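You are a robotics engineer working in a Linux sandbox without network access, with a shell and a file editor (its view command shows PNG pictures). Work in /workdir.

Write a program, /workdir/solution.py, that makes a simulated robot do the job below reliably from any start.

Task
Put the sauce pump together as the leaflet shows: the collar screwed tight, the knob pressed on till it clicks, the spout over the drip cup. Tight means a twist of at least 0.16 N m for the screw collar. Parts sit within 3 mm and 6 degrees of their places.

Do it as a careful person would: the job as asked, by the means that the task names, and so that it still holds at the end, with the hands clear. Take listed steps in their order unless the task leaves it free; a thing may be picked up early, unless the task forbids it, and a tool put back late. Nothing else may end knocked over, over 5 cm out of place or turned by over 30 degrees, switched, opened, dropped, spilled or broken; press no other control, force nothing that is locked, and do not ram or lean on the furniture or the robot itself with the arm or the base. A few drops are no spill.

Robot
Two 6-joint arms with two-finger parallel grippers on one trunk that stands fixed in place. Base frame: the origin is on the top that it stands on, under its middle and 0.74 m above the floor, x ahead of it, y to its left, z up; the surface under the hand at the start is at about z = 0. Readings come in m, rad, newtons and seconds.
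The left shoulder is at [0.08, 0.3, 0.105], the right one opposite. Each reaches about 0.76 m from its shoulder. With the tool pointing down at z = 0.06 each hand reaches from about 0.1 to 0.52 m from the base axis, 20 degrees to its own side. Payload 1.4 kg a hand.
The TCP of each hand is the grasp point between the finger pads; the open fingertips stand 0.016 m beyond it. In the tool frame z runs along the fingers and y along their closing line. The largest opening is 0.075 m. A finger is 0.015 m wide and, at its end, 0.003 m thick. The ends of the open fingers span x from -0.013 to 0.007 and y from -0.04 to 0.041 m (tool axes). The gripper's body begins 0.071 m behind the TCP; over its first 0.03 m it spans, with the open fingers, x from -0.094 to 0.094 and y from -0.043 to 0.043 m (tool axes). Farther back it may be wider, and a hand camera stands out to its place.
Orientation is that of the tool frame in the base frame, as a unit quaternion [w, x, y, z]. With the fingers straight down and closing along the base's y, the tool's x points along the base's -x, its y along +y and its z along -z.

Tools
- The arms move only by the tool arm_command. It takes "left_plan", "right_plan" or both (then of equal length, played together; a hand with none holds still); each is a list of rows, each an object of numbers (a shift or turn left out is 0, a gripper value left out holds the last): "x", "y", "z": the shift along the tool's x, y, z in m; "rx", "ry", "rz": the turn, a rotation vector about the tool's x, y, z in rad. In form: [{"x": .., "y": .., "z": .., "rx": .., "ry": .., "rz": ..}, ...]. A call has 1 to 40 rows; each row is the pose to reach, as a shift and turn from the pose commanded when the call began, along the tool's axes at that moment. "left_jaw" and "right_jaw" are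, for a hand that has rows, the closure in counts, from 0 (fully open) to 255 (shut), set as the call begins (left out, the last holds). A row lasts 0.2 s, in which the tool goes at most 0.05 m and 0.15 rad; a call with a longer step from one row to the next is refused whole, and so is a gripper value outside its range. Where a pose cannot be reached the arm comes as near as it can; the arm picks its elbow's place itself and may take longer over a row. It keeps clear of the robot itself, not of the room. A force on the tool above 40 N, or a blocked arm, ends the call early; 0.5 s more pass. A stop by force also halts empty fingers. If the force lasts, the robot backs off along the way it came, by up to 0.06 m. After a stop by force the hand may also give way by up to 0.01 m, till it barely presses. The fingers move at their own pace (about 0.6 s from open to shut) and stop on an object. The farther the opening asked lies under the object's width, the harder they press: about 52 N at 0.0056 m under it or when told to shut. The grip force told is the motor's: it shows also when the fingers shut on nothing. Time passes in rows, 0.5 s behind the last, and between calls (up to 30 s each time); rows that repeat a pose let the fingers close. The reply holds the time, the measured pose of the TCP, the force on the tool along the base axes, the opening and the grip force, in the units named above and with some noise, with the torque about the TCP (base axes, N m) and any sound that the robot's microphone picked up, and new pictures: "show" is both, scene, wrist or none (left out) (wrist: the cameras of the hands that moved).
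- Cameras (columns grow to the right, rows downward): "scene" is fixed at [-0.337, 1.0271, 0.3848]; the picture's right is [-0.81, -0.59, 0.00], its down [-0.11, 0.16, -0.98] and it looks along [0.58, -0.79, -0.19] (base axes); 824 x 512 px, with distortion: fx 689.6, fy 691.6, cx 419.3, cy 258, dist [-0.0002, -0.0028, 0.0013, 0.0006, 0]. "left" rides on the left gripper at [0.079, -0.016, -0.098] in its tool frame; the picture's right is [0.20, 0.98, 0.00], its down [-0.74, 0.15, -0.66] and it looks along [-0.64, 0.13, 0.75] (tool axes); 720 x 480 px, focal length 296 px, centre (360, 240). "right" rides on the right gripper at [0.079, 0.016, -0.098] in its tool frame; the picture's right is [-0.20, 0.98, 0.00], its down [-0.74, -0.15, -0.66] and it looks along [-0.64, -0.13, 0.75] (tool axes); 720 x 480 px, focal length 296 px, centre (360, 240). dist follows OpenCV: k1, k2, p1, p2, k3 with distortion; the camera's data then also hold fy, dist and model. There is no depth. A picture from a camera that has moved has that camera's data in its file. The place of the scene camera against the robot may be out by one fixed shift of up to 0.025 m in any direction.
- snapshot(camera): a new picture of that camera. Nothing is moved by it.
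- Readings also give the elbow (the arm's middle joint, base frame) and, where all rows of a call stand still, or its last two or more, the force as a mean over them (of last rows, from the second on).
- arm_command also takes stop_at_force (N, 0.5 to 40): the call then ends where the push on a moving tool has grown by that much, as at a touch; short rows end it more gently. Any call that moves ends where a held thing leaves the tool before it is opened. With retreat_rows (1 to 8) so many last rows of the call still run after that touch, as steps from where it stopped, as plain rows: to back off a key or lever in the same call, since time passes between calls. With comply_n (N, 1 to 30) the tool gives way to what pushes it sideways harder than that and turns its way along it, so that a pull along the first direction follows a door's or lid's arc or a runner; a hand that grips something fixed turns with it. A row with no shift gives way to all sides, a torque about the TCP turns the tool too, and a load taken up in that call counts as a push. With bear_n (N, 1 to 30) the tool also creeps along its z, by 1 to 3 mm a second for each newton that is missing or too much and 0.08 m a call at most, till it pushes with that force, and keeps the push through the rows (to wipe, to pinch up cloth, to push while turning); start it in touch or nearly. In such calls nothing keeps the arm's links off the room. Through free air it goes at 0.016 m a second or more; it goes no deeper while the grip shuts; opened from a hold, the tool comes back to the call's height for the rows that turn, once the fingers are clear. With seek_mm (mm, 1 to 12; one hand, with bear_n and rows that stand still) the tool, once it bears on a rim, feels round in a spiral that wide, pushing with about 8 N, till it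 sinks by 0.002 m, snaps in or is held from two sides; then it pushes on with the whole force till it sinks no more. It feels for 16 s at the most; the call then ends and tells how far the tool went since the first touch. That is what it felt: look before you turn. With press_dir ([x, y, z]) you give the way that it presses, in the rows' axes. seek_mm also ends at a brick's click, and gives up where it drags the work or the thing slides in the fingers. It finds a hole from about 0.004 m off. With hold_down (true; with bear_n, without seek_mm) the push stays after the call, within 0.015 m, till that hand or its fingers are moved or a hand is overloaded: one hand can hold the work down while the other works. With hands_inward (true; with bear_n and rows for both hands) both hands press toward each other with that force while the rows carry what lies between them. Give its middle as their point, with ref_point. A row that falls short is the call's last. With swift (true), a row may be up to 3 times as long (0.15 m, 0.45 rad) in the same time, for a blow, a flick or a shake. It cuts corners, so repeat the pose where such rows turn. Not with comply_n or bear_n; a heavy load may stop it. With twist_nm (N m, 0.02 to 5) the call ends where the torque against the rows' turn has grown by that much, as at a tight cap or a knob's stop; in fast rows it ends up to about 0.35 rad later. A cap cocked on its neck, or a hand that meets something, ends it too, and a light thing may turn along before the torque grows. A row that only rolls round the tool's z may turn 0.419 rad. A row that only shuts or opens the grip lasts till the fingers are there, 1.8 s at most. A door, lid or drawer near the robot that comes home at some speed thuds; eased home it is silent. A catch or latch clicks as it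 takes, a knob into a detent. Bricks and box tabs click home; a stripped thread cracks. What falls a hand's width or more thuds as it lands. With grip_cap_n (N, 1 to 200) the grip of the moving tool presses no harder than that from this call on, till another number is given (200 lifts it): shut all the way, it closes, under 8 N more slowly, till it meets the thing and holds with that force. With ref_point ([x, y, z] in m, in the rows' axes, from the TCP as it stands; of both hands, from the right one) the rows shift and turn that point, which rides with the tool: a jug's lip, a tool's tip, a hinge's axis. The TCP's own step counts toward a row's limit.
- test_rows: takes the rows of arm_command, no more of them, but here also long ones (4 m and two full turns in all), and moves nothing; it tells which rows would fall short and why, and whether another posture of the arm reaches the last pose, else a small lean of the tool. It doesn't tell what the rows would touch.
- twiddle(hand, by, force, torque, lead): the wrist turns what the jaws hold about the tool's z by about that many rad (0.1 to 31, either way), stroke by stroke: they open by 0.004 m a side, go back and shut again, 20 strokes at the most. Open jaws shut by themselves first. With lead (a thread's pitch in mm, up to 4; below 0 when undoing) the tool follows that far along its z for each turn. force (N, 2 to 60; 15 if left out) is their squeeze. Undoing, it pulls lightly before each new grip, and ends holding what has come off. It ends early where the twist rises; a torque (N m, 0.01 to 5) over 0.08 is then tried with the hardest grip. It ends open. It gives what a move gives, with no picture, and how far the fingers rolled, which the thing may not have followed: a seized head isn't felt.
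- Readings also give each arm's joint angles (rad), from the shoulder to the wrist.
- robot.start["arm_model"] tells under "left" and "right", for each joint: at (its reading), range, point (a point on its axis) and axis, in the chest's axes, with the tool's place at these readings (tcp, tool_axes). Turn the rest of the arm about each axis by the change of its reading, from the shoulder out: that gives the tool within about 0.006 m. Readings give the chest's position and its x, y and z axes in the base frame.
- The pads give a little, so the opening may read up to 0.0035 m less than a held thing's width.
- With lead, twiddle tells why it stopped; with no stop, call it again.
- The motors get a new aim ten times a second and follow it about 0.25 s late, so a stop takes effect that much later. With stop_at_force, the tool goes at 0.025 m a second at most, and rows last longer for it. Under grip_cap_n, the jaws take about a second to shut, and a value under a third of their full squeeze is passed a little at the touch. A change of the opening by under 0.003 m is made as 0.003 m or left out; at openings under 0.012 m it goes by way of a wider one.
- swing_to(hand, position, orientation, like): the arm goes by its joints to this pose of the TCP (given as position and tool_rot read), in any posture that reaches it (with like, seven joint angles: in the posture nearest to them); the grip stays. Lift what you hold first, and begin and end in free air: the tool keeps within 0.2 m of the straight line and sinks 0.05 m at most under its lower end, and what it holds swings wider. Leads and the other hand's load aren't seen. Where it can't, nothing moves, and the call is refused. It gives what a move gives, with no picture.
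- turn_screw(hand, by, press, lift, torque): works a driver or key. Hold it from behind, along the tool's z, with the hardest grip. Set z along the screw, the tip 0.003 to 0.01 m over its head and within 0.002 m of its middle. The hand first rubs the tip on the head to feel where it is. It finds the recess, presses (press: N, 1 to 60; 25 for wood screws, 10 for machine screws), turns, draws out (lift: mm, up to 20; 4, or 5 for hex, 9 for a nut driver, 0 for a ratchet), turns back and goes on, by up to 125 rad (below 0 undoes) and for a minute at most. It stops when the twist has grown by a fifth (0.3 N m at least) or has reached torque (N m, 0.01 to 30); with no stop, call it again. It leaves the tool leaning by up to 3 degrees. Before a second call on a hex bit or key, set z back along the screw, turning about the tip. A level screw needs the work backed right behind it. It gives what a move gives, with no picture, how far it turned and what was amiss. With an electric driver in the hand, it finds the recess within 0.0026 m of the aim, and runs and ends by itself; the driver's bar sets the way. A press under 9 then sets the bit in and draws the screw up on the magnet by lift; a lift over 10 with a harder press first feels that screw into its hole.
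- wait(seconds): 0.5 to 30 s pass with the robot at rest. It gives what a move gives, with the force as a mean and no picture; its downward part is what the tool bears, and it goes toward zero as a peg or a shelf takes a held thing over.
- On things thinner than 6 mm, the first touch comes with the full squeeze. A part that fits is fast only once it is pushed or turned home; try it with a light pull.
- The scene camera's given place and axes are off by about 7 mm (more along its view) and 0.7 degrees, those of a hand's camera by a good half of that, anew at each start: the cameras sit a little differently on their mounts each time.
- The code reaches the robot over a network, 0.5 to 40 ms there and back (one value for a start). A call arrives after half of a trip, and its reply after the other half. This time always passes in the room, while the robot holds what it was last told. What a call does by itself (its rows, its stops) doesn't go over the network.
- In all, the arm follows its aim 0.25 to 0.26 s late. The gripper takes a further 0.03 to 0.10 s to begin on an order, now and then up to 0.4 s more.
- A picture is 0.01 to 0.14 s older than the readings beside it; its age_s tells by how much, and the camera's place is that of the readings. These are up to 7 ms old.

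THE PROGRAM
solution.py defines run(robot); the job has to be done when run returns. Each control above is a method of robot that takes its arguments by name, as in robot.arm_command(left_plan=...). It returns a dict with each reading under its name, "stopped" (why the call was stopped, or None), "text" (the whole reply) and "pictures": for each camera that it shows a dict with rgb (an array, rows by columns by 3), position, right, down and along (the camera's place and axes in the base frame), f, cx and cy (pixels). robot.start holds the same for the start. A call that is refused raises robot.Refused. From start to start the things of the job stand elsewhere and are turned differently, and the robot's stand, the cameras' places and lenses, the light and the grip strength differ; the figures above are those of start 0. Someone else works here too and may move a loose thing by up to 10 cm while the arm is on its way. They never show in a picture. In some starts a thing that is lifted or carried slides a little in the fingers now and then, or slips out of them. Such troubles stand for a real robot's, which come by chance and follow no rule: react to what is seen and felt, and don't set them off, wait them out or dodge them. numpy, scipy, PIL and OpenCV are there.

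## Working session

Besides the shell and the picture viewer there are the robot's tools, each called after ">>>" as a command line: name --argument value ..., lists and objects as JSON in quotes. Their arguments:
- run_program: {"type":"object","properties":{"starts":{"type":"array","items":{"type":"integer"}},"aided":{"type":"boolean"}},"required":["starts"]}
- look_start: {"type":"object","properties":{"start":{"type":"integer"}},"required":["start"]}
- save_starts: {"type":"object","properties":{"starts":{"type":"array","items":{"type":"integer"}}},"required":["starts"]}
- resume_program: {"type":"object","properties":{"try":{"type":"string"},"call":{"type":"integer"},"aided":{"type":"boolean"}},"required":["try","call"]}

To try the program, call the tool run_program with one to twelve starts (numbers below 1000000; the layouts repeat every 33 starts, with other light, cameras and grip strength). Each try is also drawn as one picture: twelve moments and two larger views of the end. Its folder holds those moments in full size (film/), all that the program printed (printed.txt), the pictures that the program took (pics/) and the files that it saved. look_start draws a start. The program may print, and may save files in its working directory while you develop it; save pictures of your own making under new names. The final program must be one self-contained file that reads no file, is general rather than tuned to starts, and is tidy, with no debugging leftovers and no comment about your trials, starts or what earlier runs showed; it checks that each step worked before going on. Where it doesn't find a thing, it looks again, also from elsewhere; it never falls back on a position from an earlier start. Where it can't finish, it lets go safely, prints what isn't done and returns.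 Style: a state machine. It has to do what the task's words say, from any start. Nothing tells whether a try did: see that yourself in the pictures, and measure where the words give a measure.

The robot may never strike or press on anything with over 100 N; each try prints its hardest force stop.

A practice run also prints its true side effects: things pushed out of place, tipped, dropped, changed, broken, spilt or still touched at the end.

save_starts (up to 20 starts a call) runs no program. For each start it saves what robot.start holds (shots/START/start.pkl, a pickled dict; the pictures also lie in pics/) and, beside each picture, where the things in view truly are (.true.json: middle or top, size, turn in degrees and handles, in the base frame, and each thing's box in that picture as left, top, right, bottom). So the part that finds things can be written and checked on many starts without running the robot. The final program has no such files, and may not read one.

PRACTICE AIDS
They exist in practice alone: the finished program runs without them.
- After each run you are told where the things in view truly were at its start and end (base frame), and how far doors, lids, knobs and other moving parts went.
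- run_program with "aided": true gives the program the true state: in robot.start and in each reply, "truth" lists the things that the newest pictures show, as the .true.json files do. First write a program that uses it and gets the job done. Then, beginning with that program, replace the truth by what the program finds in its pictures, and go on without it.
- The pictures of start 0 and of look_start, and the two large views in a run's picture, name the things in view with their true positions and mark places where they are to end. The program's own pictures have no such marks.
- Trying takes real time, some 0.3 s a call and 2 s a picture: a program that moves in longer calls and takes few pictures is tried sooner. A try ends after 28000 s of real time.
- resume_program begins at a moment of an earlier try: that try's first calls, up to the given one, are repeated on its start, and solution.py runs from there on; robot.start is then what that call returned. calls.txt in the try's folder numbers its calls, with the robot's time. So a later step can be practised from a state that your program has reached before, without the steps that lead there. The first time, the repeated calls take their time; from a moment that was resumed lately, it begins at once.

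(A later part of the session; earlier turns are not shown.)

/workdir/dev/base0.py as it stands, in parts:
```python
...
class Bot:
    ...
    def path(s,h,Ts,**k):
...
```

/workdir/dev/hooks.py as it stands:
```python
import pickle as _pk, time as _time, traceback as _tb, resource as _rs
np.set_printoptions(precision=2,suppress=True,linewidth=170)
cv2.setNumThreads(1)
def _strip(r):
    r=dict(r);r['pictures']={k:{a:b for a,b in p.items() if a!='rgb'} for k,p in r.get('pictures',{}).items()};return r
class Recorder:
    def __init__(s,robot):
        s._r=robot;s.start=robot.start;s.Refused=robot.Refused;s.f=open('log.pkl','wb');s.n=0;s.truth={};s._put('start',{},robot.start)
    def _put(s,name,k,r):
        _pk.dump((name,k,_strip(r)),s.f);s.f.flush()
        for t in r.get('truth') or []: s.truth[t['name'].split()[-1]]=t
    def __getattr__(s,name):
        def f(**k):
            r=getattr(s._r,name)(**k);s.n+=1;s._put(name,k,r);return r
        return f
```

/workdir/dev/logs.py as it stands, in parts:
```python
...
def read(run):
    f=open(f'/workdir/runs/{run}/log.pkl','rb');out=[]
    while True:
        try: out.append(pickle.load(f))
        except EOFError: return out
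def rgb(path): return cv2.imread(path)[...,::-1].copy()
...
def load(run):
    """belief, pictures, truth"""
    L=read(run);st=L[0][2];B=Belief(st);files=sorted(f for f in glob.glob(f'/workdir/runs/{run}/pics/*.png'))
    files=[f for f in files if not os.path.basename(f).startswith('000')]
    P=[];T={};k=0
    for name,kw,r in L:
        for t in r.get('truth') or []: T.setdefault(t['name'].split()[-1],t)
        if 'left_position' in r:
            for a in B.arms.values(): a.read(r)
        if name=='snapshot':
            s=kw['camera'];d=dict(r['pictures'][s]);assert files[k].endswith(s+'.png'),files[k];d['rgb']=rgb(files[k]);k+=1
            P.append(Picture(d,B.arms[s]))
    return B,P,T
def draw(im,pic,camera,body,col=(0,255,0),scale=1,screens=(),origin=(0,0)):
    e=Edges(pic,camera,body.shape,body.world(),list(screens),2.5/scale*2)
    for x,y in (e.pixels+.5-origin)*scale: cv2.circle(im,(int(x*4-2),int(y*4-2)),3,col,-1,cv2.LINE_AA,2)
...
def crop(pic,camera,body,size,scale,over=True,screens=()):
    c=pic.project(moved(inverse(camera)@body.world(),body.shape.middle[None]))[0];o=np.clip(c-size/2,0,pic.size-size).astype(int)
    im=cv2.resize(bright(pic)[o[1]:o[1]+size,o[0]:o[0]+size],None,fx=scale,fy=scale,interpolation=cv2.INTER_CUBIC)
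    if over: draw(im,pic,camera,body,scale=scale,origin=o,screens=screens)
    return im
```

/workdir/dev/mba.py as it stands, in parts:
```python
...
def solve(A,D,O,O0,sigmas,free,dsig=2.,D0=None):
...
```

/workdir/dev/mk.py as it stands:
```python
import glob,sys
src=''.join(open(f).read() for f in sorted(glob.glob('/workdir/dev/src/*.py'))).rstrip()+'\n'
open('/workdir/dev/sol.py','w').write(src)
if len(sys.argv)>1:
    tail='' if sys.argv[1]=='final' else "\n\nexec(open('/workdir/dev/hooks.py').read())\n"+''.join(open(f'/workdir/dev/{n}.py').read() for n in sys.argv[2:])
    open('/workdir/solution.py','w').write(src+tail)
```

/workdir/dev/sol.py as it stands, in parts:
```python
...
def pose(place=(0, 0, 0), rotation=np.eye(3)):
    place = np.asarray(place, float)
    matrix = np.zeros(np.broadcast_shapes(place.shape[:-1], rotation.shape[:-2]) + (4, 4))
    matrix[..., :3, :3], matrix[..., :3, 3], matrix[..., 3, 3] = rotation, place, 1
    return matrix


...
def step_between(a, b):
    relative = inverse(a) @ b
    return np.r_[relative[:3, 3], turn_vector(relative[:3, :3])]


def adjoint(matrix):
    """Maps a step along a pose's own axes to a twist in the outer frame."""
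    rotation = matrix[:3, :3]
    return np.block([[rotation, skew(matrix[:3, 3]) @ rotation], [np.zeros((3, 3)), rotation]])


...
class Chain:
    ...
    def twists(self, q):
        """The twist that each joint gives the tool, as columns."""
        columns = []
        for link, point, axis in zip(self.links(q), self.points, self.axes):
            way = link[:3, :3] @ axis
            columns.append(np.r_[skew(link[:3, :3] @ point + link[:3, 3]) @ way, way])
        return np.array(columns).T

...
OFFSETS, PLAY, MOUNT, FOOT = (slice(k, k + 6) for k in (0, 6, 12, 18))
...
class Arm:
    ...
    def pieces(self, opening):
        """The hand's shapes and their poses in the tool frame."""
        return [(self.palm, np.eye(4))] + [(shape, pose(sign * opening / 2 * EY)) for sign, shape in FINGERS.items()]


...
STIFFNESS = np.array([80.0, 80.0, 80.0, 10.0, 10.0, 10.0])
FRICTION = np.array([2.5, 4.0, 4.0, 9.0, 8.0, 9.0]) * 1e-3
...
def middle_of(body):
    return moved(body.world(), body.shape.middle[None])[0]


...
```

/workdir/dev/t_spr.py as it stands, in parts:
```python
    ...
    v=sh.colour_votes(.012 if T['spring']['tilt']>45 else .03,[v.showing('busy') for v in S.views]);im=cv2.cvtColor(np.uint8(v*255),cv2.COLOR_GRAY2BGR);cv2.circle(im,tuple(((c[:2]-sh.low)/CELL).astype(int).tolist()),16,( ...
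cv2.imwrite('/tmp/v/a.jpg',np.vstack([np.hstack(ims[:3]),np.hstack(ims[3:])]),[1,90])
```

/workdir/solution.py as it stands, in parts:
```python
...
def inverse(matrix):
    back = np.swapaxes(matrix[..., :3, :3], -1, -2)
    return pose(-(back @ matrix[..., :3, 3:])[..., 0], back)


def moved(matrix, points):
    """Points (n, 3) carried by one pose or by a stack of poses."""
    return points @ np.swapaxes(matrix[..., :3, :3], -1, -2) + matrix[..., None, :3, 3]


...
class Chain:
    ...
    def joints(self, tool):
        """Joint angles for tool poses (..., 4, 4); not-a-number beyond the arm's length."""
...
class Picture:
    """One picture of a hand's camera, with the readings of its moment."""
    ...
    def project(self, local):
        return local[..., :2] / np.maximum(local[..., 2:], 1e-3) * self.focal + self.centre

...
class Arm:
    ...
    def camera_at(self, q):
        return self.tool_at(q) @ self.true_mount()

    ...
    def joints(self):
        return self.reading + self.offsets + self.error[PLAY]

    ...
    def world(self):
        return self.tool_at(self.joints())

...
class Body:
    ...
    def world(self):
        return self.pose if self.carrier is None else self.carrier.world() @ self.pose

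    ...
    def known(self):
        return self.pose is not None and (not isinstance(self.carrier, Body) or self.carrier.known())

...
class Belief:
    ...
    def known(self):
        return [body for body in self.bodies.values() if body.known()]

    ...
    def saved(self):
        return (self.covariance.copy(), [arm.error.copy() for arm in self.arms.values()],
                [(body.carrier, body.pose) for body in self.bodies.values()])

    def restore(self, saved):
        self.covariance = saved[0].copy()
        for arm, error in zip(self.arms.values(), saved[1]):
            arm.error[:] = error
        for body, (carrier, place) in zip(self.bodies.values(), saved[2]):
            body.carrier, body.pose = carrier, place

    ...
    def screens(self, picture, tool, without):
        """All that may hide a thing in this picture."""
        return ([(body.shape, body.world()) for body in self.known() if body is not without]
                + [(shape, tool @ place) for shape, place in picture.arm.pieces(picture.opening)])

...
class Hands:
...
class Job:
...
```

>>> run_program --starts '[10]' --aided true

```text
start 10: the program ran to its end; ended at 256 s after 190 calls; force stops 0; side effects: none; picture: runs/016_start10/film.png
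truly, at the start (base frame, m): pump base middle [0.342, 0.039, 0.019], turned 88.0 degrees; sauce jar middle [0.378, 0.386, 0.05], turned -114.0 degrees; drip cup middle [0.166, 0.113, 0.01], turned -132.0 degrees; pump lid middle [0.399, 0.233, 0.007], turned -94.0 degrees; pump barrel middle [0.225, 0.257, 0.052], turned 118.0 degrees; valve ball middle [0.464, 0.165, 0.008], turned 14.0 degrees; pump spring middle [0.42, 0.135, 0.031], turned -14.0 degrees; pump plunger middle [0.519, -0.239, 0.043], turned 122.0 degrees; portion ring middle [0.398, -0.38, 0.007], turned -154.0 degrees; pump spout middle [0.38, -0.292, 0.077], turned -94.0 degrees; screw collar middle [0.135, -0.235, 0.009], turned -93.0 degrees; pump knob middle [0.178, -0.098, 0.014], turned -76.0 degrees; drying holder middle [0.401, -0.218, 0.029], turned -92.0 degrees; leaflet middle [0.602, 0.073, 0.133], turned -89.0 degrees
truly, at the end (base frame, m): pump base middle [0.342, 0.039, 0.019], turned 88.0 degrees; sauce jar middle [0.311, 0.041, 0.063], turned -92.0 degrees; drip cup middle [0.407, 0.036, 0.023], turned -93.0 degrees; pump lid middle [0.311, 0.042, 0.116], turned 88.0 degrees; pump barrel middle [0.277, 0.254, 0.021], turned 90.0 degrees; valve ball middle [0.464, 0.165, 0.008], turned 14.0 degrees; pump spring middle [0.42, 0.135, 0.031], turned -14.0 degrees; pump plunger middle [0.519, -0.239, 0.043], turned 122.0 degrees; portion ring middle [0.398, -0.38, 0.007], turned -154.0 degrees; pump spout middle [0.38, -0.292, 0.077], turned -94.0 degrees; screw collar middle [0.135, -0.235, 0.009], turned -93.0 degrees; pump knob middle [0.178, -0.098, 0.014], turned -76.0 degrees; drying holder middle [0.401, -0.218, 0.029], turned -92.0 degrees; leaflet middle [0.602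, 0.073, 0.133], turned -89.0 degrees
oat64(0.38), 'base': np.float64(0.38)}
   to -2: [-0.41  0.01  1.01] [0.08 0.22 0.37] [-2.7, 1.1, 7.4] {'jar': np.float64(0.36), 'base': np.float64(0.48), 'lid': np.float64(0.48)}
172 #127 release
178 #130 check
   seated [ 0.18 -0.    0.38  0.06 -0.08  0.52] 0.43277035821056725 486.0
178 #131 choose
  lid left cost 4.8 tilt 0 relay True
178 #131 approach
   align [-0.72  0.62 -1.15] 0.4 {'base': np.float64(0.3), 'lid': np.float64(0.69), 'cup': np.float64(0.22), 'spring': np.float64(0.34)}
185 #136 grasp
   at grip [ 1.64 -0.39  1.03] [ 0.05 -0.1   0.09]
   at grip [-0.27 -0.49 -0.98] [ 0.03 -0.1   0.08]
   opening 57.099999999999994 58.0 39.9
191 #141 lift
   held [0.02 0.85 1.07 0.41 0.3  0.07] 0.4555126241685387
193 #143 carry
198 #146 insert
   align [ 0.96 -0.08  0.57] 0.2 {'lid': np.float64(0.56), 'barrel': np.float64(0.5)}
   align [-0.53  0.52 -0.26] 0.2 {'lid': np.float64(0.56), 'barrel': np.float64(0.49)}
   align [-0.19 -0.41 -0.57] 0.1 {'lid': np.float64(0.56), 'barrel': np.float64(0.49)}
   to -2: [0.24 1.9  0.5 ] [0.4  0.17 0.13] [-1.1, -0.6, 7.8] {'lid': np.float64(0.57), 'barrel': np.float64(0.46)}
206 #155 release
212 #158 check
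   seated [-0.06 -0.4   0.14 -0.44  0.47  0.17] 0.6588097287434306 393.55
212 #159 choose
  lid left cost 1.7 tilt 15 relay False
212 #159 approach
   align [-0.8   0.55 -1.29] 0.3 {'lid': np.float64(0.54), 'barrel': np.float64(0.09)}
222 #164 grasp
   at grip [0.78 0.57 1.35] [-0.23 -0.26  0.19]
   opening 57.099999999999994 58.0 39.1
226 #167 lift
   held [-0.05 -0.11 -1.34 -0.35 -0.24  0.13] 0.6214279979600588
228 #169 carry
233 #172 insert
   align [-1.42  0.28 -1.64] 0.2 {'lid': np.float64(0.6), 'base': np.float64(0.73), 'jar': np.float64(0.51), 'spring': np.float64(0.46)}
   align [-0.05  0.15  0.72] 0.2 {'lid': np.float64(0.6), 'base': np.float64(0.72), 'jar': np.float64(0.45), 'spring': np.float64(0.55)}
   to 2: [-0.9   2.03  7.37] [ 0.04 -0.58 -0.03] [1.0, -2.0, 12.5] {'lid': np.float64(0.62), 'base': np.float64(0.69), 'jar': np.float64(0.55), 'spring': np.float64(0.44)}
240 #178 release
246 #181 check
   seated [ 2.8   0.53  4.29 -0.56 -8.2  -0.06] 0.5756393230908193 432.05
246 #182 choose
  barrel left cost 1.6 tilt 30 relay False
246 #182 approach
   align [ 0.39  0.36 -0.17] 0.3 {'jar': np.float64(0.72), 'lid': np.float64(0.51), 'barrel': np.float64(0.43)}
252 #187 grasp
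   at grip [-0.99 -0.22 -0.87] [ 0.29 -0.23  0.14]
   opening 0.0 31.0 38.0
barrel: the fingers did not shut on it
cpu 47 s, 299 MB
```

```bash
cd /workdir; sed 's/np.float64//g' runs/016_start10/printed.txt | cut -c1-190 | head -70; ls runs/016_start10 runs/016_start10/pics | head -30
```

```text
0 #0 begin
6 #4 survey
81 #82 choose
  cup left cost 0.5 tilt 7 relay False
81 #82 approach
   align [ 1.07 -1.07  0.3 ] 0.3 {'base': (0.42), 'barrel': (0.49), 'cup': (0.27), 'knob': (0.52)}
   align [-0.22 -0.09 -0.69] 0.2 {'base': (0.42), 'barrel': (0.43), 'cup': (0.27), 'knob': (0.49)}
120 #89 grasp
   at grip [-0.05 -1.15 -0.91] [-0.1  -0.1   0.03]
   opening 57.4 57.5 19.6
125 #92 lift
   held [ 0.03  0.19  0.97 -0.12 -0.11 -0.07] 0.19501561439491938
127 #94 carry
131 #97 insert
   align [ 0.51  0.39 -0.39] 0.1 {'cup': (0.2), 'base': (0.52), 'holder': (0.37), 'lid': (0.49), 'spring': (0.24), 'ball': (0.65)}
   to -2: [-0.25 -0.02  3.31] [ 0.19 -0.42  0.03] [1.9, -1.5, 11.6] {'cup': (0.19), 'base': (0.54), 'holder': (0.32), 'lid': (0.51), 'spring': (0.15), 'ball': (0.65)}
138 #102 release
143 #105 check
   seated [-1.02  4.55  4.58  1.98 -0.92 -0.07] 0.2628427445245233 213.75
143 #106 choose
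  jar left cost 0.1 tilt 8 relay False
143 #106 approach
   align [-0.3  -0.02 -0.02] 0.3 {'jar': (0.47), 'lid': (0.6)}
150 #111 grasp
   at grip [ 0.01 -0.07 -0.02] [-0.06 -0.18 -0.15]
   opening 57.7 57.8 25.6
156 #114 lift
   held [ 0.01 -0.6   0.7  -0.19 -0.05  0.05] 0.46929010588720926
157 #116 carry
162 #119 insert
   align [-2.16  0.46 -1.45] 0.7 {'jar': (0.42), 'base': (0.37)}
   align [ 0.42 -0.09  0.09] 0.4 {'jar': (0.42), 'base': (0.42)}
   to 18: [ 0.56 -0.2  19.21] [ 0.37 -0.29  0.12] [0.2, -0.1, 0.7] {'jar': (0.38), 'base': (0.38)}
   to -2: [-0.41  0.01  1.01] [0.08 0.22 0.37] [-2.7, 1.1, 7.4] {'jar': (0.36), 'base': (0.48), 'lid': (0.48)}
172 #127 release
178 #130 check
   seated [ 0.18 -0.    0.38  0.06 -0.08  0.52] 0.43277035821056725 486.0
178 #131 choose
  lid left cost 4.8 tilt 0 relay True
178 #131 approach
   align [-0.72  0.62 -1.15] 0.4 {'base': (0.3), 'lid': (0.69), 'cup': (0.22), 'spring': (0.34)}
185 #136 grasp
   at grip [ 1.64 -0.39  1.03] [ 0.05 -0.1   0.09]
   at grip [-0.27 -0.49 -0.98] [ 0.03 -0.1   0.08]
   opening 57.099999999999994 58.0 39.9
191 #141 lift
   held [0.02 0.85 1.07 0.41 0.3  0.07] 0.4555126241685387
193 #143 carry
198 #146 insert
   align [ 0.96 -0.08  0.57] 0.2 {'lid': (0.56), 'barrel': (0.5)}
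   align [-0.53  0.52 -0.26] 0.2 {'lid': (0.56), 'barrel': (0.49)}
   align [-0.19 -0.41 -0.57] 0.1 {'lid': (0.56), 'barrel': (0.49)}
   to -2: [0.24 1.9  0.5 ] [0.4  0.17 0.13] [-1.1, -0.6, 7.8] {'lid': (0.57), 'barrel': (0.46)}
206 #155 release
212 #158 check
   seated [-0.06 -0.4   0.14 -0.44  0.47  0.17] 0.6588097287434306 393.55
212 #159 choose
  lid left cost 1.7 tilt 15 relay False
212 #159 approach
   align [-0.8   0.55 -1.29] 0.3 {'lid': (0.54), 'barrel': (0.09)}
222 #164 grasp
   at grip [0.78 0.57 1.35] [-0.23 -0.26  0.19]
   opening 57.099999999999994 58.0 39.1
226 #167 lift
   held [-0.05 -0.11 -1.34 -0.35 -0.24  0.13] 0.6214279979600588
228 #169 carry
233 #172 insert
   align [-1.42  0.28 -1.64] 0.2 {'lid': (0.6), 'base': (0.73), 'jar': (0.51), 'spring': (0.46)}
   align [-0.05  0.15  0.72] 0.2 {'lid': (0.6), 'base': (0.72), 'jar': (0.45), 'spring': (0.55)}
   to 2: [-0.9   2.03  7.37] [ 0.04 -0.58 -0.03] [1.0, -2.0, 12.5] {'lid': (0.62), 'base': (0.69), 'jar': (0.55), 'spring': (0.44)}
runs/016_start10:
calls.txt
film
film.png
log.pkl
pics
printed.txt
solution.py

runs/016_start10/pics:
000_left.json
000_left.png
000_right.json
000_right.png
000_scene.json
000_scene.png
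008_left.json
008_left.png
012_left.json
012_left.png
015_left.json
015_left.png
018_left.json
018_left.png
022_left.json
022_left.png
025_left.json
025_left.png
028_left.json
028_left.png
```

View /workdir/runs/016_start10/film.png

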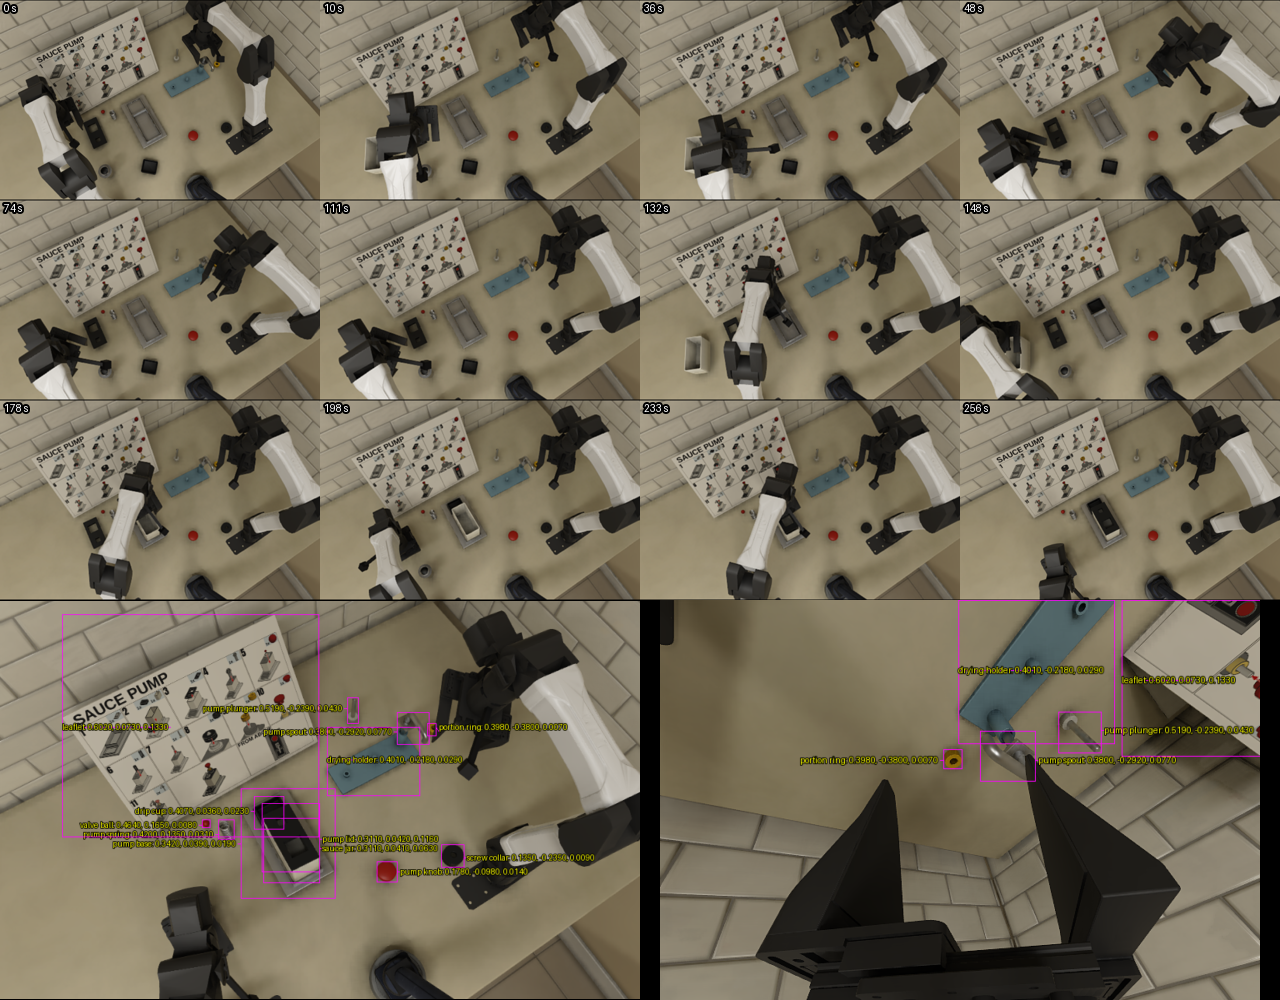

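```bash
cd /workdir/dev; cat > devrun.py <<'EOF'
import sys as _sys
_look=Hands.look
def _state(B):
    cov,err,bodies=B.saved()
    return cov.astype(np.float32),err,[(getattr(c,'name',None) or getattr(c,'side',None),p) for c,p in bodies],[(a.reading,a.opening,a.aim,a.sag,a.sides) for a in B.arms.values()]
_lf=open('looks.pkl','wb')
def _logged(self,arm,*wanted):
    before=_state(self.belief);fits=_look(self,arm,*wanted)
    _pk.dump((self.driver.robot.n,arm.side,[b.name for b in wanted],before,(None,)+_state(self.belief)[1:]),_lf);_lf.flush()
    return fits
Hands.look=_logged
STOP='collar'
def run(robot):
    t=_time.process_time()
    try: Job(Recorder(robot)).run()
    except Exception: _tb.print_exc(file=_sys.stdout)
    print('cpu %.0f s, %d MB'%(_time.process_time()-t,_rs.getrusage(0).ru_maxrss//1024))
EOF
cat > replay.py <<'EOF'
"""replay.py RUN: run the present solution.py against a run's log, in /tmp/rp"""
import sys,os,pickle,glob,cv2
run=sys.argv[1];f=open(f'/workdir/runs/{run}/log.pkl','rb');L=[]
while True:
    try: L.append(pickle.load(f))
    except EOFError: break
class Fake:
    class Refused(Exception): pass
    def __init__(s): s.k=0;s.start=s.full(0)
    def full(s,k):
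        r=dict(L[k][2]);r['pictures']={c:dict(p,rgb=cv2.imread(f'/workdir/runs/{run}/pics/{k:03d}_{c}.png')[...,::-1].copy()) for c,p in r['pictures'].items()};return r
    def __getattr__(s,name):
        def f(**kw):
            s.k+=1;assert L[s.k][0]==name,(s.k,name,L[s.k][0]);return s.full(s.k)
        return f
os.makedirs('/tmp/rp',exist_ok=True);os.chdir('/tmp/rp');g={};exec(open('/workdir/solution.py').read(),g);g['run'](Fake())
EOF
cat >> logs.py <<'EOF'
class Run:
    """saved looks of a run"""
    def __init__(s,run):
        s.dir=glob.glob(f'/workdir/runs/{run}*')[0];s.L=read(os.path.basename(s.dir));s.looks={};f=open(s.dir+'/looks.pkl','rb')
        while True:
            try: x=pickle.load(f);s.looks[x[0]]=x
            except EOFError: break
        st=dict(s.L[0][2]);s.B=Belief(st)
    def at(s,n,after=False):
        _,side,wanted,before,aft=s.looks[n];B=s.B;cov,err,bodies,arms=aft if after else before
        B.restore((before[0].astype(float),err,[(B.bodies.get(c) or B.arms.get(c),p) for c,p in bodies]))
        for a,x in zip(B.arms.values(),arms): a.reading,a.opening,a.aim,a.sag,a.sides=x
        d=dict(s.L[n][2]['pictures'][side],rgb=rgb(f'{s.dir}/pics/{n:03d}_{side}.png'))
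        return B,Picture(d,B.arms[side]),wanted
    def truth(s,n): return {t['name'].split()[-1]:t for t in s.L[n][2].get('truth') or []}
    def show(s,n,name=None,size=240,scale=2,over=True,after=True,gain=1.,gamma=1.):
        B,pic,w=s.at(n,after);arm=pic.arm;cam=arm.camera_at(arm.joints());b=B.bodies[name or w[0]]
        im=crop(pic,cam,b,size,scale,False);im=np.uint8(255*np.clip(im/255*gain,0,1)**gamma)
        c=pic.project(moved(inverse(cam)@b.world(),b.shape.middle[None]))[0];o=np.clip(c-size/2,0,pic.size-size).astype(int)
        if over:
            for x in B.known():
                if x.name!='leaflet': draw(im,pic,cam,x,(0,255,0) if x is b else (0,200,255),scale,B.screens(pic,arm.world(),x),o)
        cv2.putText(im,str(n),(4,16),0,.55,(255,255,255),1);return im
def grid(ims,cols,path='/tmp/v/a.jpg'):
    ims=ims+[ims[0]*0]*(-len(ims)%cols);cv2.imwrite(path,np.vstack([np.hstack(ims[k:k+cols]) for k in range(0,len(ims),cols)]),[1,88])
EOF
python mk.py dev devrun; OMP_NUM_THREADS=1 python replay.py 016_start10 | tail -3; cp /tmp/rp/looks.pkl ../runs/016_start10/; mkdir -p /tmp/v
python - <<'EOF'
from logs import *
R=Run('016');print([(n,x[2]) for n,x in R.looks.items() if x[2]])
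EOF
```

```text
                                                ~~~~~~~~~~~~~~~~~~~~~~~~~~~~~~~~~~~~~~~~~~~~~~~~~~~~~~~^^^^^^^^^^
TypeError: 'NoneType' object is not subscriptable
cpu 0 s, 97 MB
[][ WARN:0@0.440] global loadsave.cpp:275 findDecoder imread_('/workdir/runs/016_start10/pics/007_left.png'): can't open/read file: check file path/integrity
```

```bash
cd /workdir/dev; head -14 ../runs/016_start10/calls.txt; ls ../runs/016_start10/pics/*.png | tail -4; python - <<'EOF'
from logs import *
L=read('016_start10');print([(k,x[0]) for k,x in enumerate(L)][:14], len(L))
EOF
```

```text
1 2.2 s arm_command
2 3.0 s swing_to
3 5.1 s arm_command
4 5.8 s swing_to
5 5.9 s test_rows
6 7.9 s arm_command
7 7.9 s snapshot
8 8.0 s test_rows
9 10.2 s arm_command
10 10.2 s snapshot
11 10.3 s test_rows
12 12.5 s arm_command
13 12.5 s snapshot
14 12.6 s test_rows
../runs/016_start10/pics/207_left.png
../runs/016_start10/pics/211_left.png
../runs/016_start10/pics/213_left.png
../runs/016_start10/pics/215_left.png
[(0, 'start'), (1, 'arm_command'), (2, 'swing_to'), (3, 'arm_command'), (4, 'swing_to'), (5, 'test_rows'), (6, 'arm_command'), (7, 'snapshot'), (8, 'test_rows'), (9, 'arm_command'), (10, 'snapshot'), (11, 'test_rows'), (12, 'arm_command'), (13, 'snapshot')] 191
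```

```bash
cd /workdir/dev; python - <<'EOF'
s=open('replay.py').read()
s=s.replace("class Fake:","F=sorted(glob.glob(f'/workdir/runs/{run}/pics/*.png'),key=lambda p:int(os.path.basename(p).split('_')[0]))[3:];F=dict(zip([k for k,x in enumerate(L) if x[0]=='snapshot'],F))\nclass Fake:")
s=s.replace("cv2.imread(f'/workdir/runs/{run}/pics/{k:03d}_{c}.png')","cv2.imread(F[k] if k else f'/workdir/runs/{run}/pics/000_{c}.png')")
open('replay.py','w').write(s)
s=open('logs.py').read()
s=s.replace("        st=dict(s.L[0][2]);s.B=Belief(st)","        st=dict(s.L[0][2]);s.B=Belief(st)\n        F=sorted(glob.glob(s.dir+'/pics/*.png'),key=lambda p:int(os.path.basename(p).split('_')[0]))[3:];s.F=dict(zip([k for k,x in enumerate(s.L) if x[0]=='snapshot'],F))")
s=s.replace("rgb=rgb(f'{s.dir}/pics/{n:03d}_{side}.png'))","rgb=rgb(s.F[n]))")
open('logs.py','w').write(s)
EOF
OMP_NUM_THREADS=1 python replay.py 016_start10 | tail -3; cp /tmp/rp/looks.pkl ../runs/016_start10/
python - <<'EOF'
from logs import *
R=Run('016');print([(n,x[2]) for n,x in R.looks.items() if x[2]])
EOF
```

```text
   opening 0.0 31.0 38.0
barrel: the fingers did not shut on it
cpu 44 s, 303 MB
[(85, ['cup']), (87, ['cup']), (89, ['cup']), (91, ['cup']), (94, ['cup']), (97, ['cup']), (100, ['cup']), (102, ['cup']), (106, ['cup']), (109, ['jar']), (111, ['jar']), (113, ['jar']), (116, ['jar']), (119, ['jar']), (121, ['jar']), (123, ['jar']), (125, ['jar']), (127, ['jar']), (131, ['jar']), (134, ['lid']), (136, ['lid']), (138, ['lid']), (140, ['lid']), (143, ['lid']), (146, ['lid']), (149, ['lid']), (151, ['lid']), (153, ['lid']), (155, ['lid']), (159, ['lid']), (162, ['lid']), (164, ['lid']), (166, ['lid']), (169, ['lid']), (172, ['lid']), (174, ['lid']), (176, ['lid']), (178, ['lid']), (182, ['lid']), (185, ['barrel']),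 (187, ['barrel']), (189, ['barrel'])]
```

```bash
cd /workdir/dev; python - <<'EOF'
from logs import *
R=Run('016')
grid([R.show(n,size=260,scale=2,over=o,gamma=.55) for o in (False,True) for n in (89,100,102)]+[R.show(n,size=260,scale=2,over=o,gamma=.6) for n,o in ((106,True),(189,False),(189,True))],3)
EOF
```

```text
(no output)
```

View /tmp/v/a.jpg

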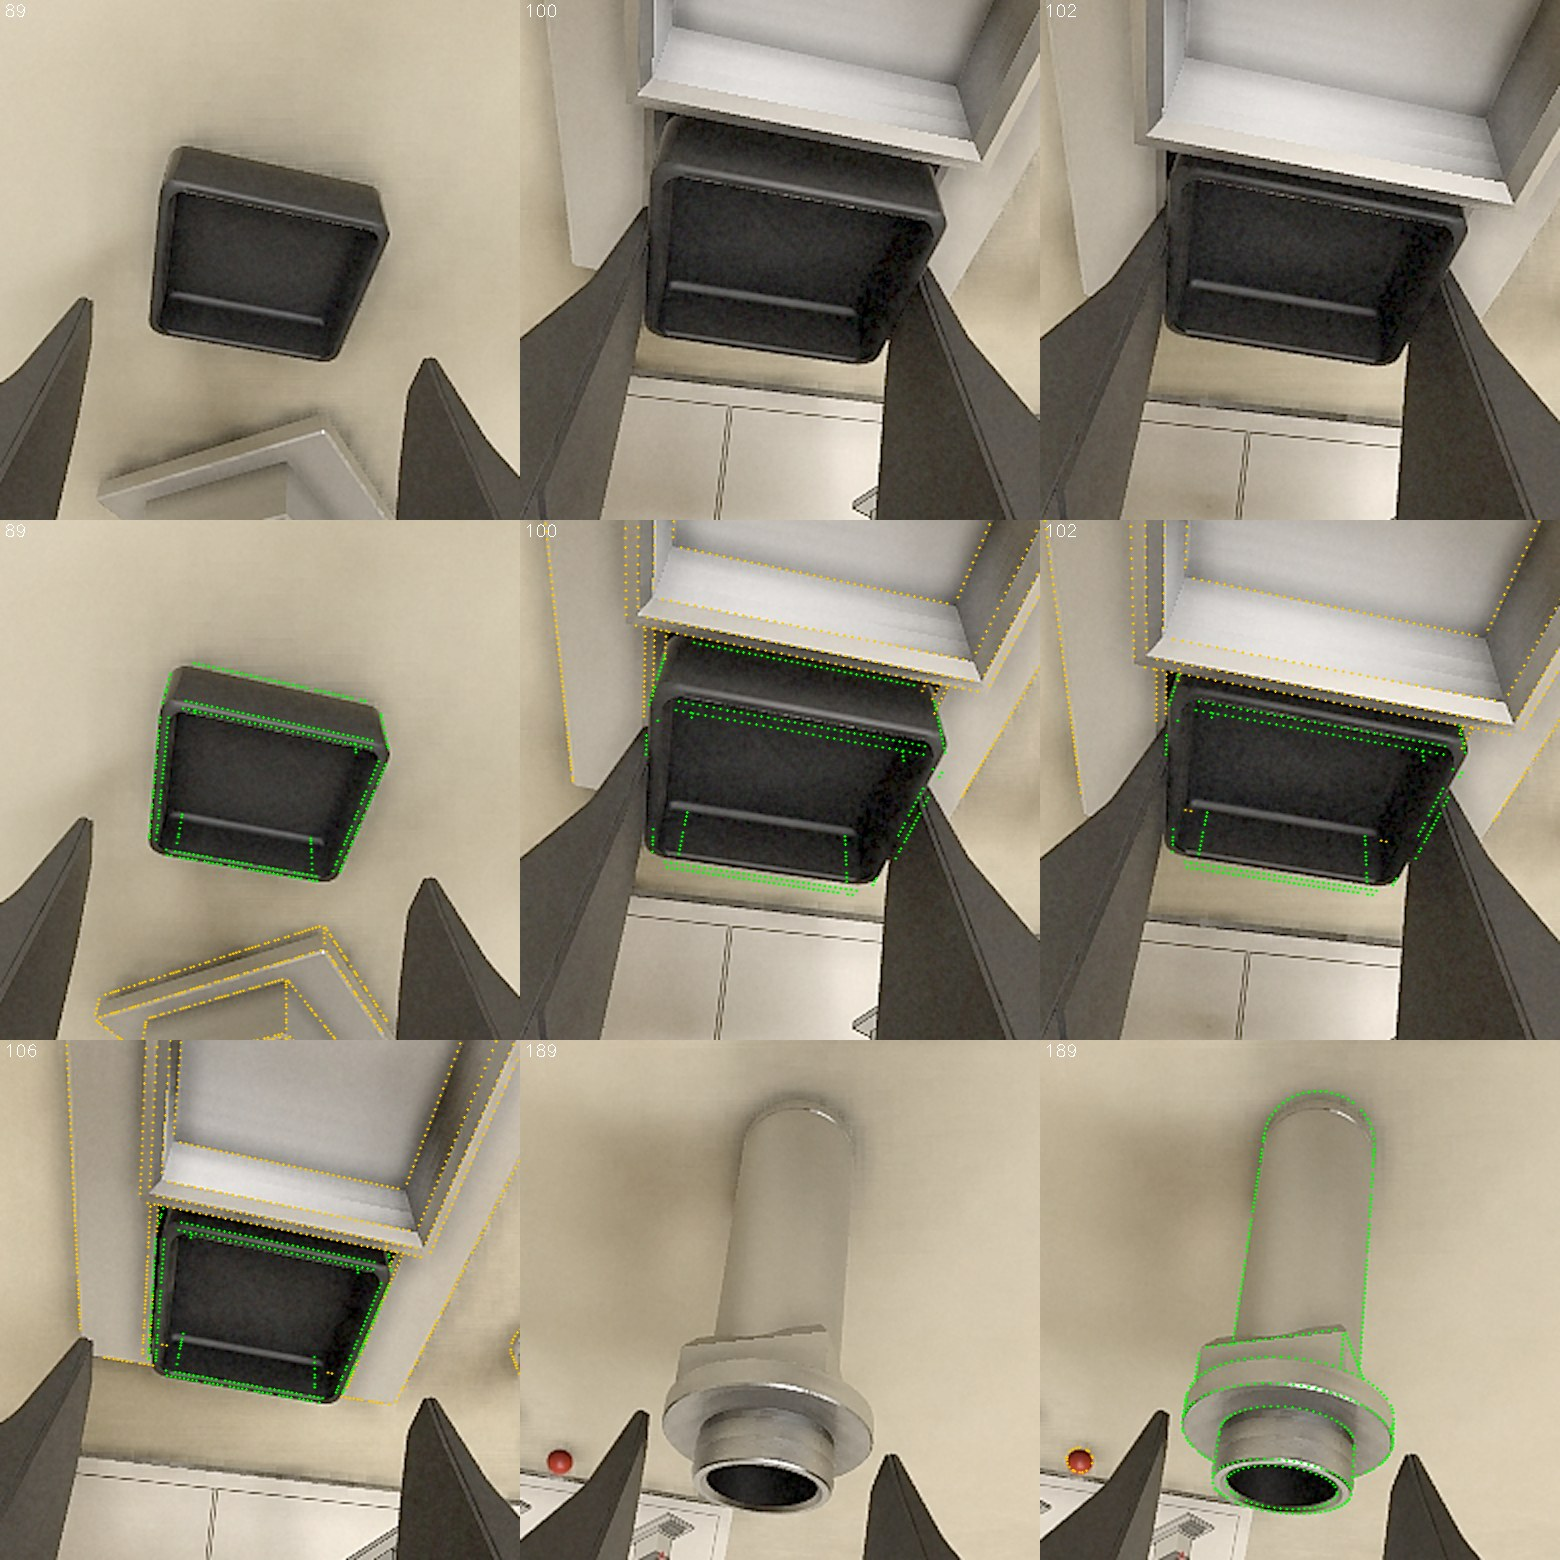

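```bash
cd /workdir/dev; python - <<'EOF'
from logs import *
R=Run('016')
for n in (89,91,94,97,100,102,106,111,113,116,119,123,125,127,131,174,176,178,182,187,189):
    B,pic,w=R.at(n,True);b=B.bodies[w[0]];t=R.truth(n).get(w[0]);a=pic.arm
    if t: print(n,w[0],'bel-true',(middle_of(b)-t['centre'])*1e3,'true in tool',moved(inverse(a.world()),np.array([t['centre']]))[0]*1e3,'tilt',t['tilt'],'lag',(a.aim-a.reading)*1e3,a.sides.astype(int))
ims=[]
for n in (91,94,189):
    B,pic,w=R.at(n,True);a=pic.arm;cam=a.camera_at(a.joints());b=B.bodies[w[0]]
    im=R.show(n,size=260,scale=2,gamma=.55);c=pic.project(moved(inverse(cam)@b.world(),b.shape.middle[None]))[0];o=np.clip(c-130,0,pic.size-260).astype(int)
    for sh,pl in a.pieces(pic.opening)[1:]:
        px=pic.project(moved(inverse(cam)@a.world()@pl,sh.hulls[0]));h=cv2.convexHull(np.int32((px+.5-o)*2));cv2.polylines(im,[h],True,(255,0,255),1)
    ims.append(im)
grid(ims,3)
print(step_between(np.eye(4),inverse(a.world())@b.world()@pose([0,0,.099])), a.error[MOUNT])
EOF
```

```text
89 cup bel-true [0.23 1.37 0.23] true in tool [-0.06 -0.94 57.76] tilt 0 lag [ -5.26   3.21   1.54  -6.98   5.15 -13.08] [-1  1  1 -1  1 -1]
91 cup bel-true [0.3  1.37 0.22] true in tool [-0.06 -2.33 12.51] tilt 0 lag [ 2.24  2.33 -1.2  -3.28  5.82 -7.23] [-1  1  1 -1  1 -1]
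94 cup bel-true [0.36 1.25 0.38] true in tool [ 0.23 -1.15 12.57] tilt 0 lag [-2.45 -5.46 -1.88  8.95  1.38 -7.09] [-1 -1 -1  1  1 -1]
97 cup bel-true [1.92 1.06 0.54] true in tool [ 1.79 -1.1  11.53] tilt 1 lag [ 1.33  3.19 -1.09 -5.21  8.69  9.75] [ 1  1  1 -1  1  1]
100 cup bel-true [1.93 0.08 2.47] true in tool [ 2.12 -0.13 13.4 ] tilt 2 lag [ 3.03  3.16 -0.46 -5.45 10.04 12.32] [ 1  1  1 -1  1  1]
102 cup bel-true [2.09 0.67 1.99] true in tool [ 2.2  -0.74 12.9 ] tilt 0 lag [  0.63  10.5    4.91 -16.6    3.79   9.17] [ 1  1  1 -1  1  1]
106 cup bel-true [-1.82 -0.37  3.28] true in tool [ 1.05  0.59 57.38] tilt 0 lag [ 0.56 -7.39 -0.56  4.33  9.02  9.87] [ 1 -1 -1  1  1  1]
111 jar bel-true [2.13 1.22 0.07] true in tool [ 5.15 -1.91 74.63] tilt 0 lag [ 1.01  7.15 -3.15 -2.88  4.79  7.38] [ 1  1  1 -1  1  1]
113 jar bel-true [2.12 1.26 0.11] true in tool [ 5.23 -2.07 29.66] tilt 0 lag [-0.17  4.17  1.   -6.6   2.86  9.11] [ 1  1  1 -1  1  1]
116 jar bel-true [ 2.66  1.83 -0.28] true in tool [ 5.01 -2.81 28.64] tilt 0 lag [ 2.5  -3.2  -4.59  7.44  4.89  9.73] [ 1 -1 -1  1  1  1]
119 jar bel-true [2.69 0.92 0.4 ] true in tool [ 6.13 -1.17 28.82] tilt 0 lag [  0.83  -9.79  10.97 -14.34   7.77  10.88] [ 1 -1  1 -1  1  1]
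123 jar bel-true [ 1.13  0.11 -0.13] true in tool [ 4.74 -0.34 28.1 ] tilt 0 lag [ 3.52 -1.16 -5.24 -2.47  9.72 11.75] [ 1 -1  1 -1  1  1]
125 jar bel-true [ 1.21  0.5  -0.03] true in tool [ 4.86 -0.72 28.1 ] tilt 0 lag [-0.75  3.16  3.21 -9.31  2.09 -8.58] [ 1  1  1 -1  1 -1]
127 jar bel-true [ 1.68  0.03 -0.25] true in tool [ 5.44 -0.31 27.77] tilt 0 lag [ -2.02   3.96   7.92 -16.84  -8.9  -10.49] [-1  1  1 -1 -1 -1]
131 jar bel-true [ 1.88  0.25 -0.84] true in tool [ 5.78  0.55 75.78] tilt 0 lag [ 0.92 -0.58  0.69  3.82 -3.94 11.11] [ 1 -1 -1  1 -1  1]
174 lid bel-true [ 1.1  -0.24 -1.04] true in tool [ 2.36  0.11 14.71] tilt 1 lag [ 0.16 -4.32 -0.14 -8.57  7.52  8.25] [ 1 -1  1 -1  1  1]
176 lid bel-true [ 0.51 -0.4  -0.5 ] true in tool [ 1.97  0.28 15.32] tilt 1 lag [  2.59  -5.93   4.74 -13.7   12.08   9.32] [ 1 -1  1 -1  1  1]
178 lid bel-true [ 0.52 -0.53 -0.73] true in tool [ 1.99  0.4  15.04] tilt 0 lag [ -1.1    8.79   6.08 -23.19   1.76   7.99] [ 1 -1  1 -1  1  1]
182 lid bel-true [0.83 0.28 0.17] true in tool [ 5.08  0.37 66.16] tilt 9 lag [-1.29 -1.93 -3.23  7.12  5.81  6.85] [ 1 -1 -1  1  1  1]
187 barrel bel-true [ 1.49  0.52 -0.07] true in tool [25.18 -0.9  96.01] tilt 0 lag [11.76  5.39 -0.95 -7.27  2.96  3.5 ] [-1  1  1 -1 -1 -1]
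189 barrel bel-true [ 1.5   0.59 -0.09] true in tool [23.57 -1.   50.6 ] tilt 0 lag [11.81  5.34  0.9  -9.27  1.96  4.64] [-1  1  1 -1 -1 -1]
[-0.   -0.    0.01 -2.43 -1.41  0.64] [-0.    0.    0.   -0.01  0.   -0.  ]
```

View /tmp/v/a.jpg

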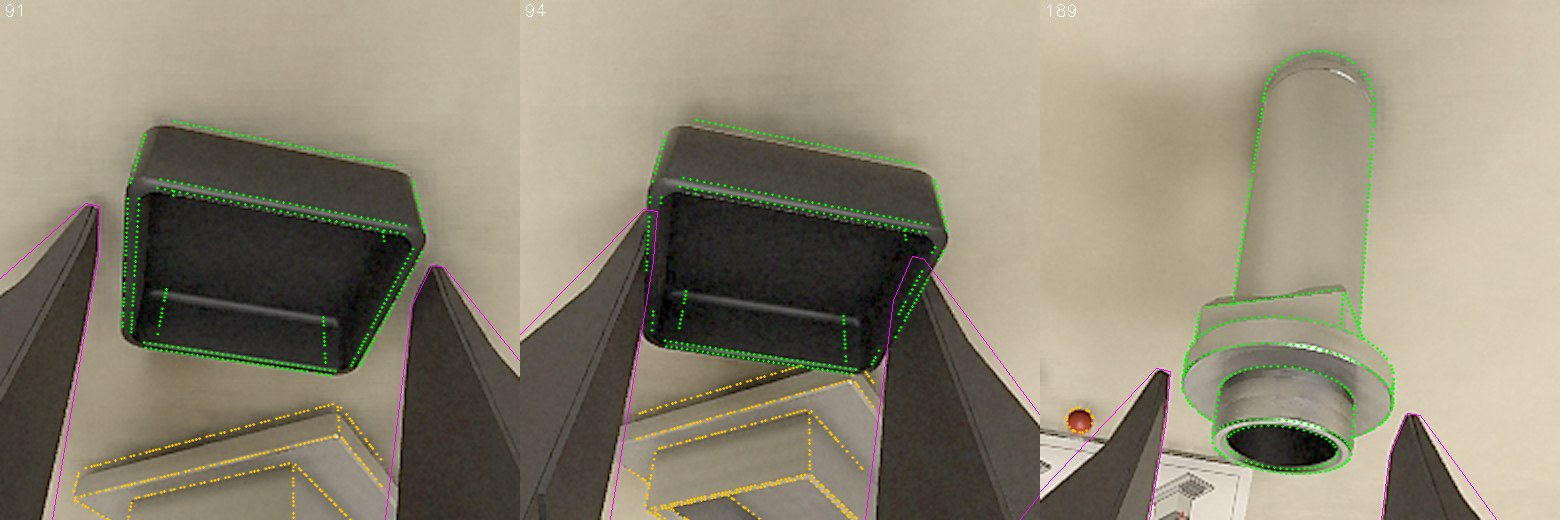

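```bash
cd /workdir/dev; python - <<'EOF'
from logs import *
R=Run('016')
B,pic,w=R.at(189,True);a=pic.arm;b=B.bodies['barrel']
rel=inverse(a.world())@b.world();print('axis pts in tool',moved(rel,np.array([[0,0,.092],[0,0,.099],[0,0,.104]]))*1e3, a.error[MOUNT]*1e3)
for k in (188,190): print(R.L[k][1].get('left_jaw'),R.L[k][2]['text'][:520],'\n')
for k in (101,126,154,177):
    r=R.L[k][2];B,pic,w=R.at(k+1,True);a=pic.arm;lag=a.aim-a.reading-a.sag-a.sides*FRICTION
    J=adjoint(pose(-a.world()[:3,3]))@a.chain.twists(a.reading);print(k,'lag',lag*1e3,'wrench',np.linalg.solve(J.T,STIFFNESS*lag),r['left_wrist_force'],r['left_ft_torque'])
EOF
```

```text
axis pts in tool [[ 2.44 -0.31 16.7 ]
 [-1.04 -0.28 10.63]
 [-3.52 -0.27  6.29]] [ -0.87   0.24   1.75 -10.56   2.91  -0.22]
None clock: 254.2
left_position: [0.2182, 0.254, 0.1114]
left_tool_rot: [0.259, -0.037, 0.965, -0.011]
left_wrist_force: [-0.2, -1.0, 1.4]
left_mean force: [-0.68, -0.76, 1.1]
left_ft_torque: [0.0, -0.01, 0.02]
left_opening: 0.0535
left_grasp_force: 0.0
left_joint angles: [0.356, -0.763, 0.0, 2.389, 1.019, 1.744, 0.389]
left_elbow: [-0.092, 0.3571, 0.2961]
right_position: [0.2766, -0.2885, 0.2259]
right_tool_rot: [0.141, 0.353, 0.923, 0.061]
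right_wrist_force: [0.6, -0.1, 0.3]
right_mean force: [-0.03, 0.03, 0.18]
right 

255 clock: 255.9
left_position: [0.2183, 0.2524, 0.111]
left_tool_rot: [0.258, -0.035, 0.965, -0.013]
left_wrist_force: [0.6, 0.9, 1.6]
left_mean force: [0.04, -0.08, 1.3]
left_ft_torque: [-0.05, 0.05, -0.02]
left_opening: 0.0
left_grasp_force: 38.0
left_joint angles: [0.361, -0.761, 0.0, 2.389, 1.018, 1.74, 0.389]
left_elbow: [-0.092, 0.3571, 0.2961]
right_position: [0.2766, -0.2885, 0.2259]
right_tool_rot: [0.141, 0.353, 0.923, 0.061]
right_wrist_force: [-0.4, 0.3, -0.4]
right_mean force: [0.13, -0.1, 0.04]
right_ft_ 

101 lag [ -2.4    7.35   5.37 -11.16  -6.25  -3.15] wrench [-0.4   0.96 -2.06 -0.33 -0.17 -0.03] [1.9, -1.5, 11.6] [0.21, 0.06, -0.04]
126 lag [ -0.54  -2.89  13.16 -14.37  -2.62  -4.24] wrench [-4.71  4.99 -4.33 -1.34 -1.22 -0.  ] [-2.7, 1.1, 7.4] [0.25, -0.2, 0.06]
154 lag [  4.3   -1.16   9.86 -13.58  -5.11   1.83] wrench [-3.76 -1.14 -2.31  0.22 -1.04 -0.14] [-1.1, -0.6, 7.8] [-0.13, -0.09, -0.03]
177 lag [ -3.7   14.72   1.34  -9.49 -10.31  -1.33] wrench [ 3.43 -2.35 -0.47  0.47  0.8  -0.  ] [1.0, -2.0, 12.5] [0.29, 0.11, -0.04]
```

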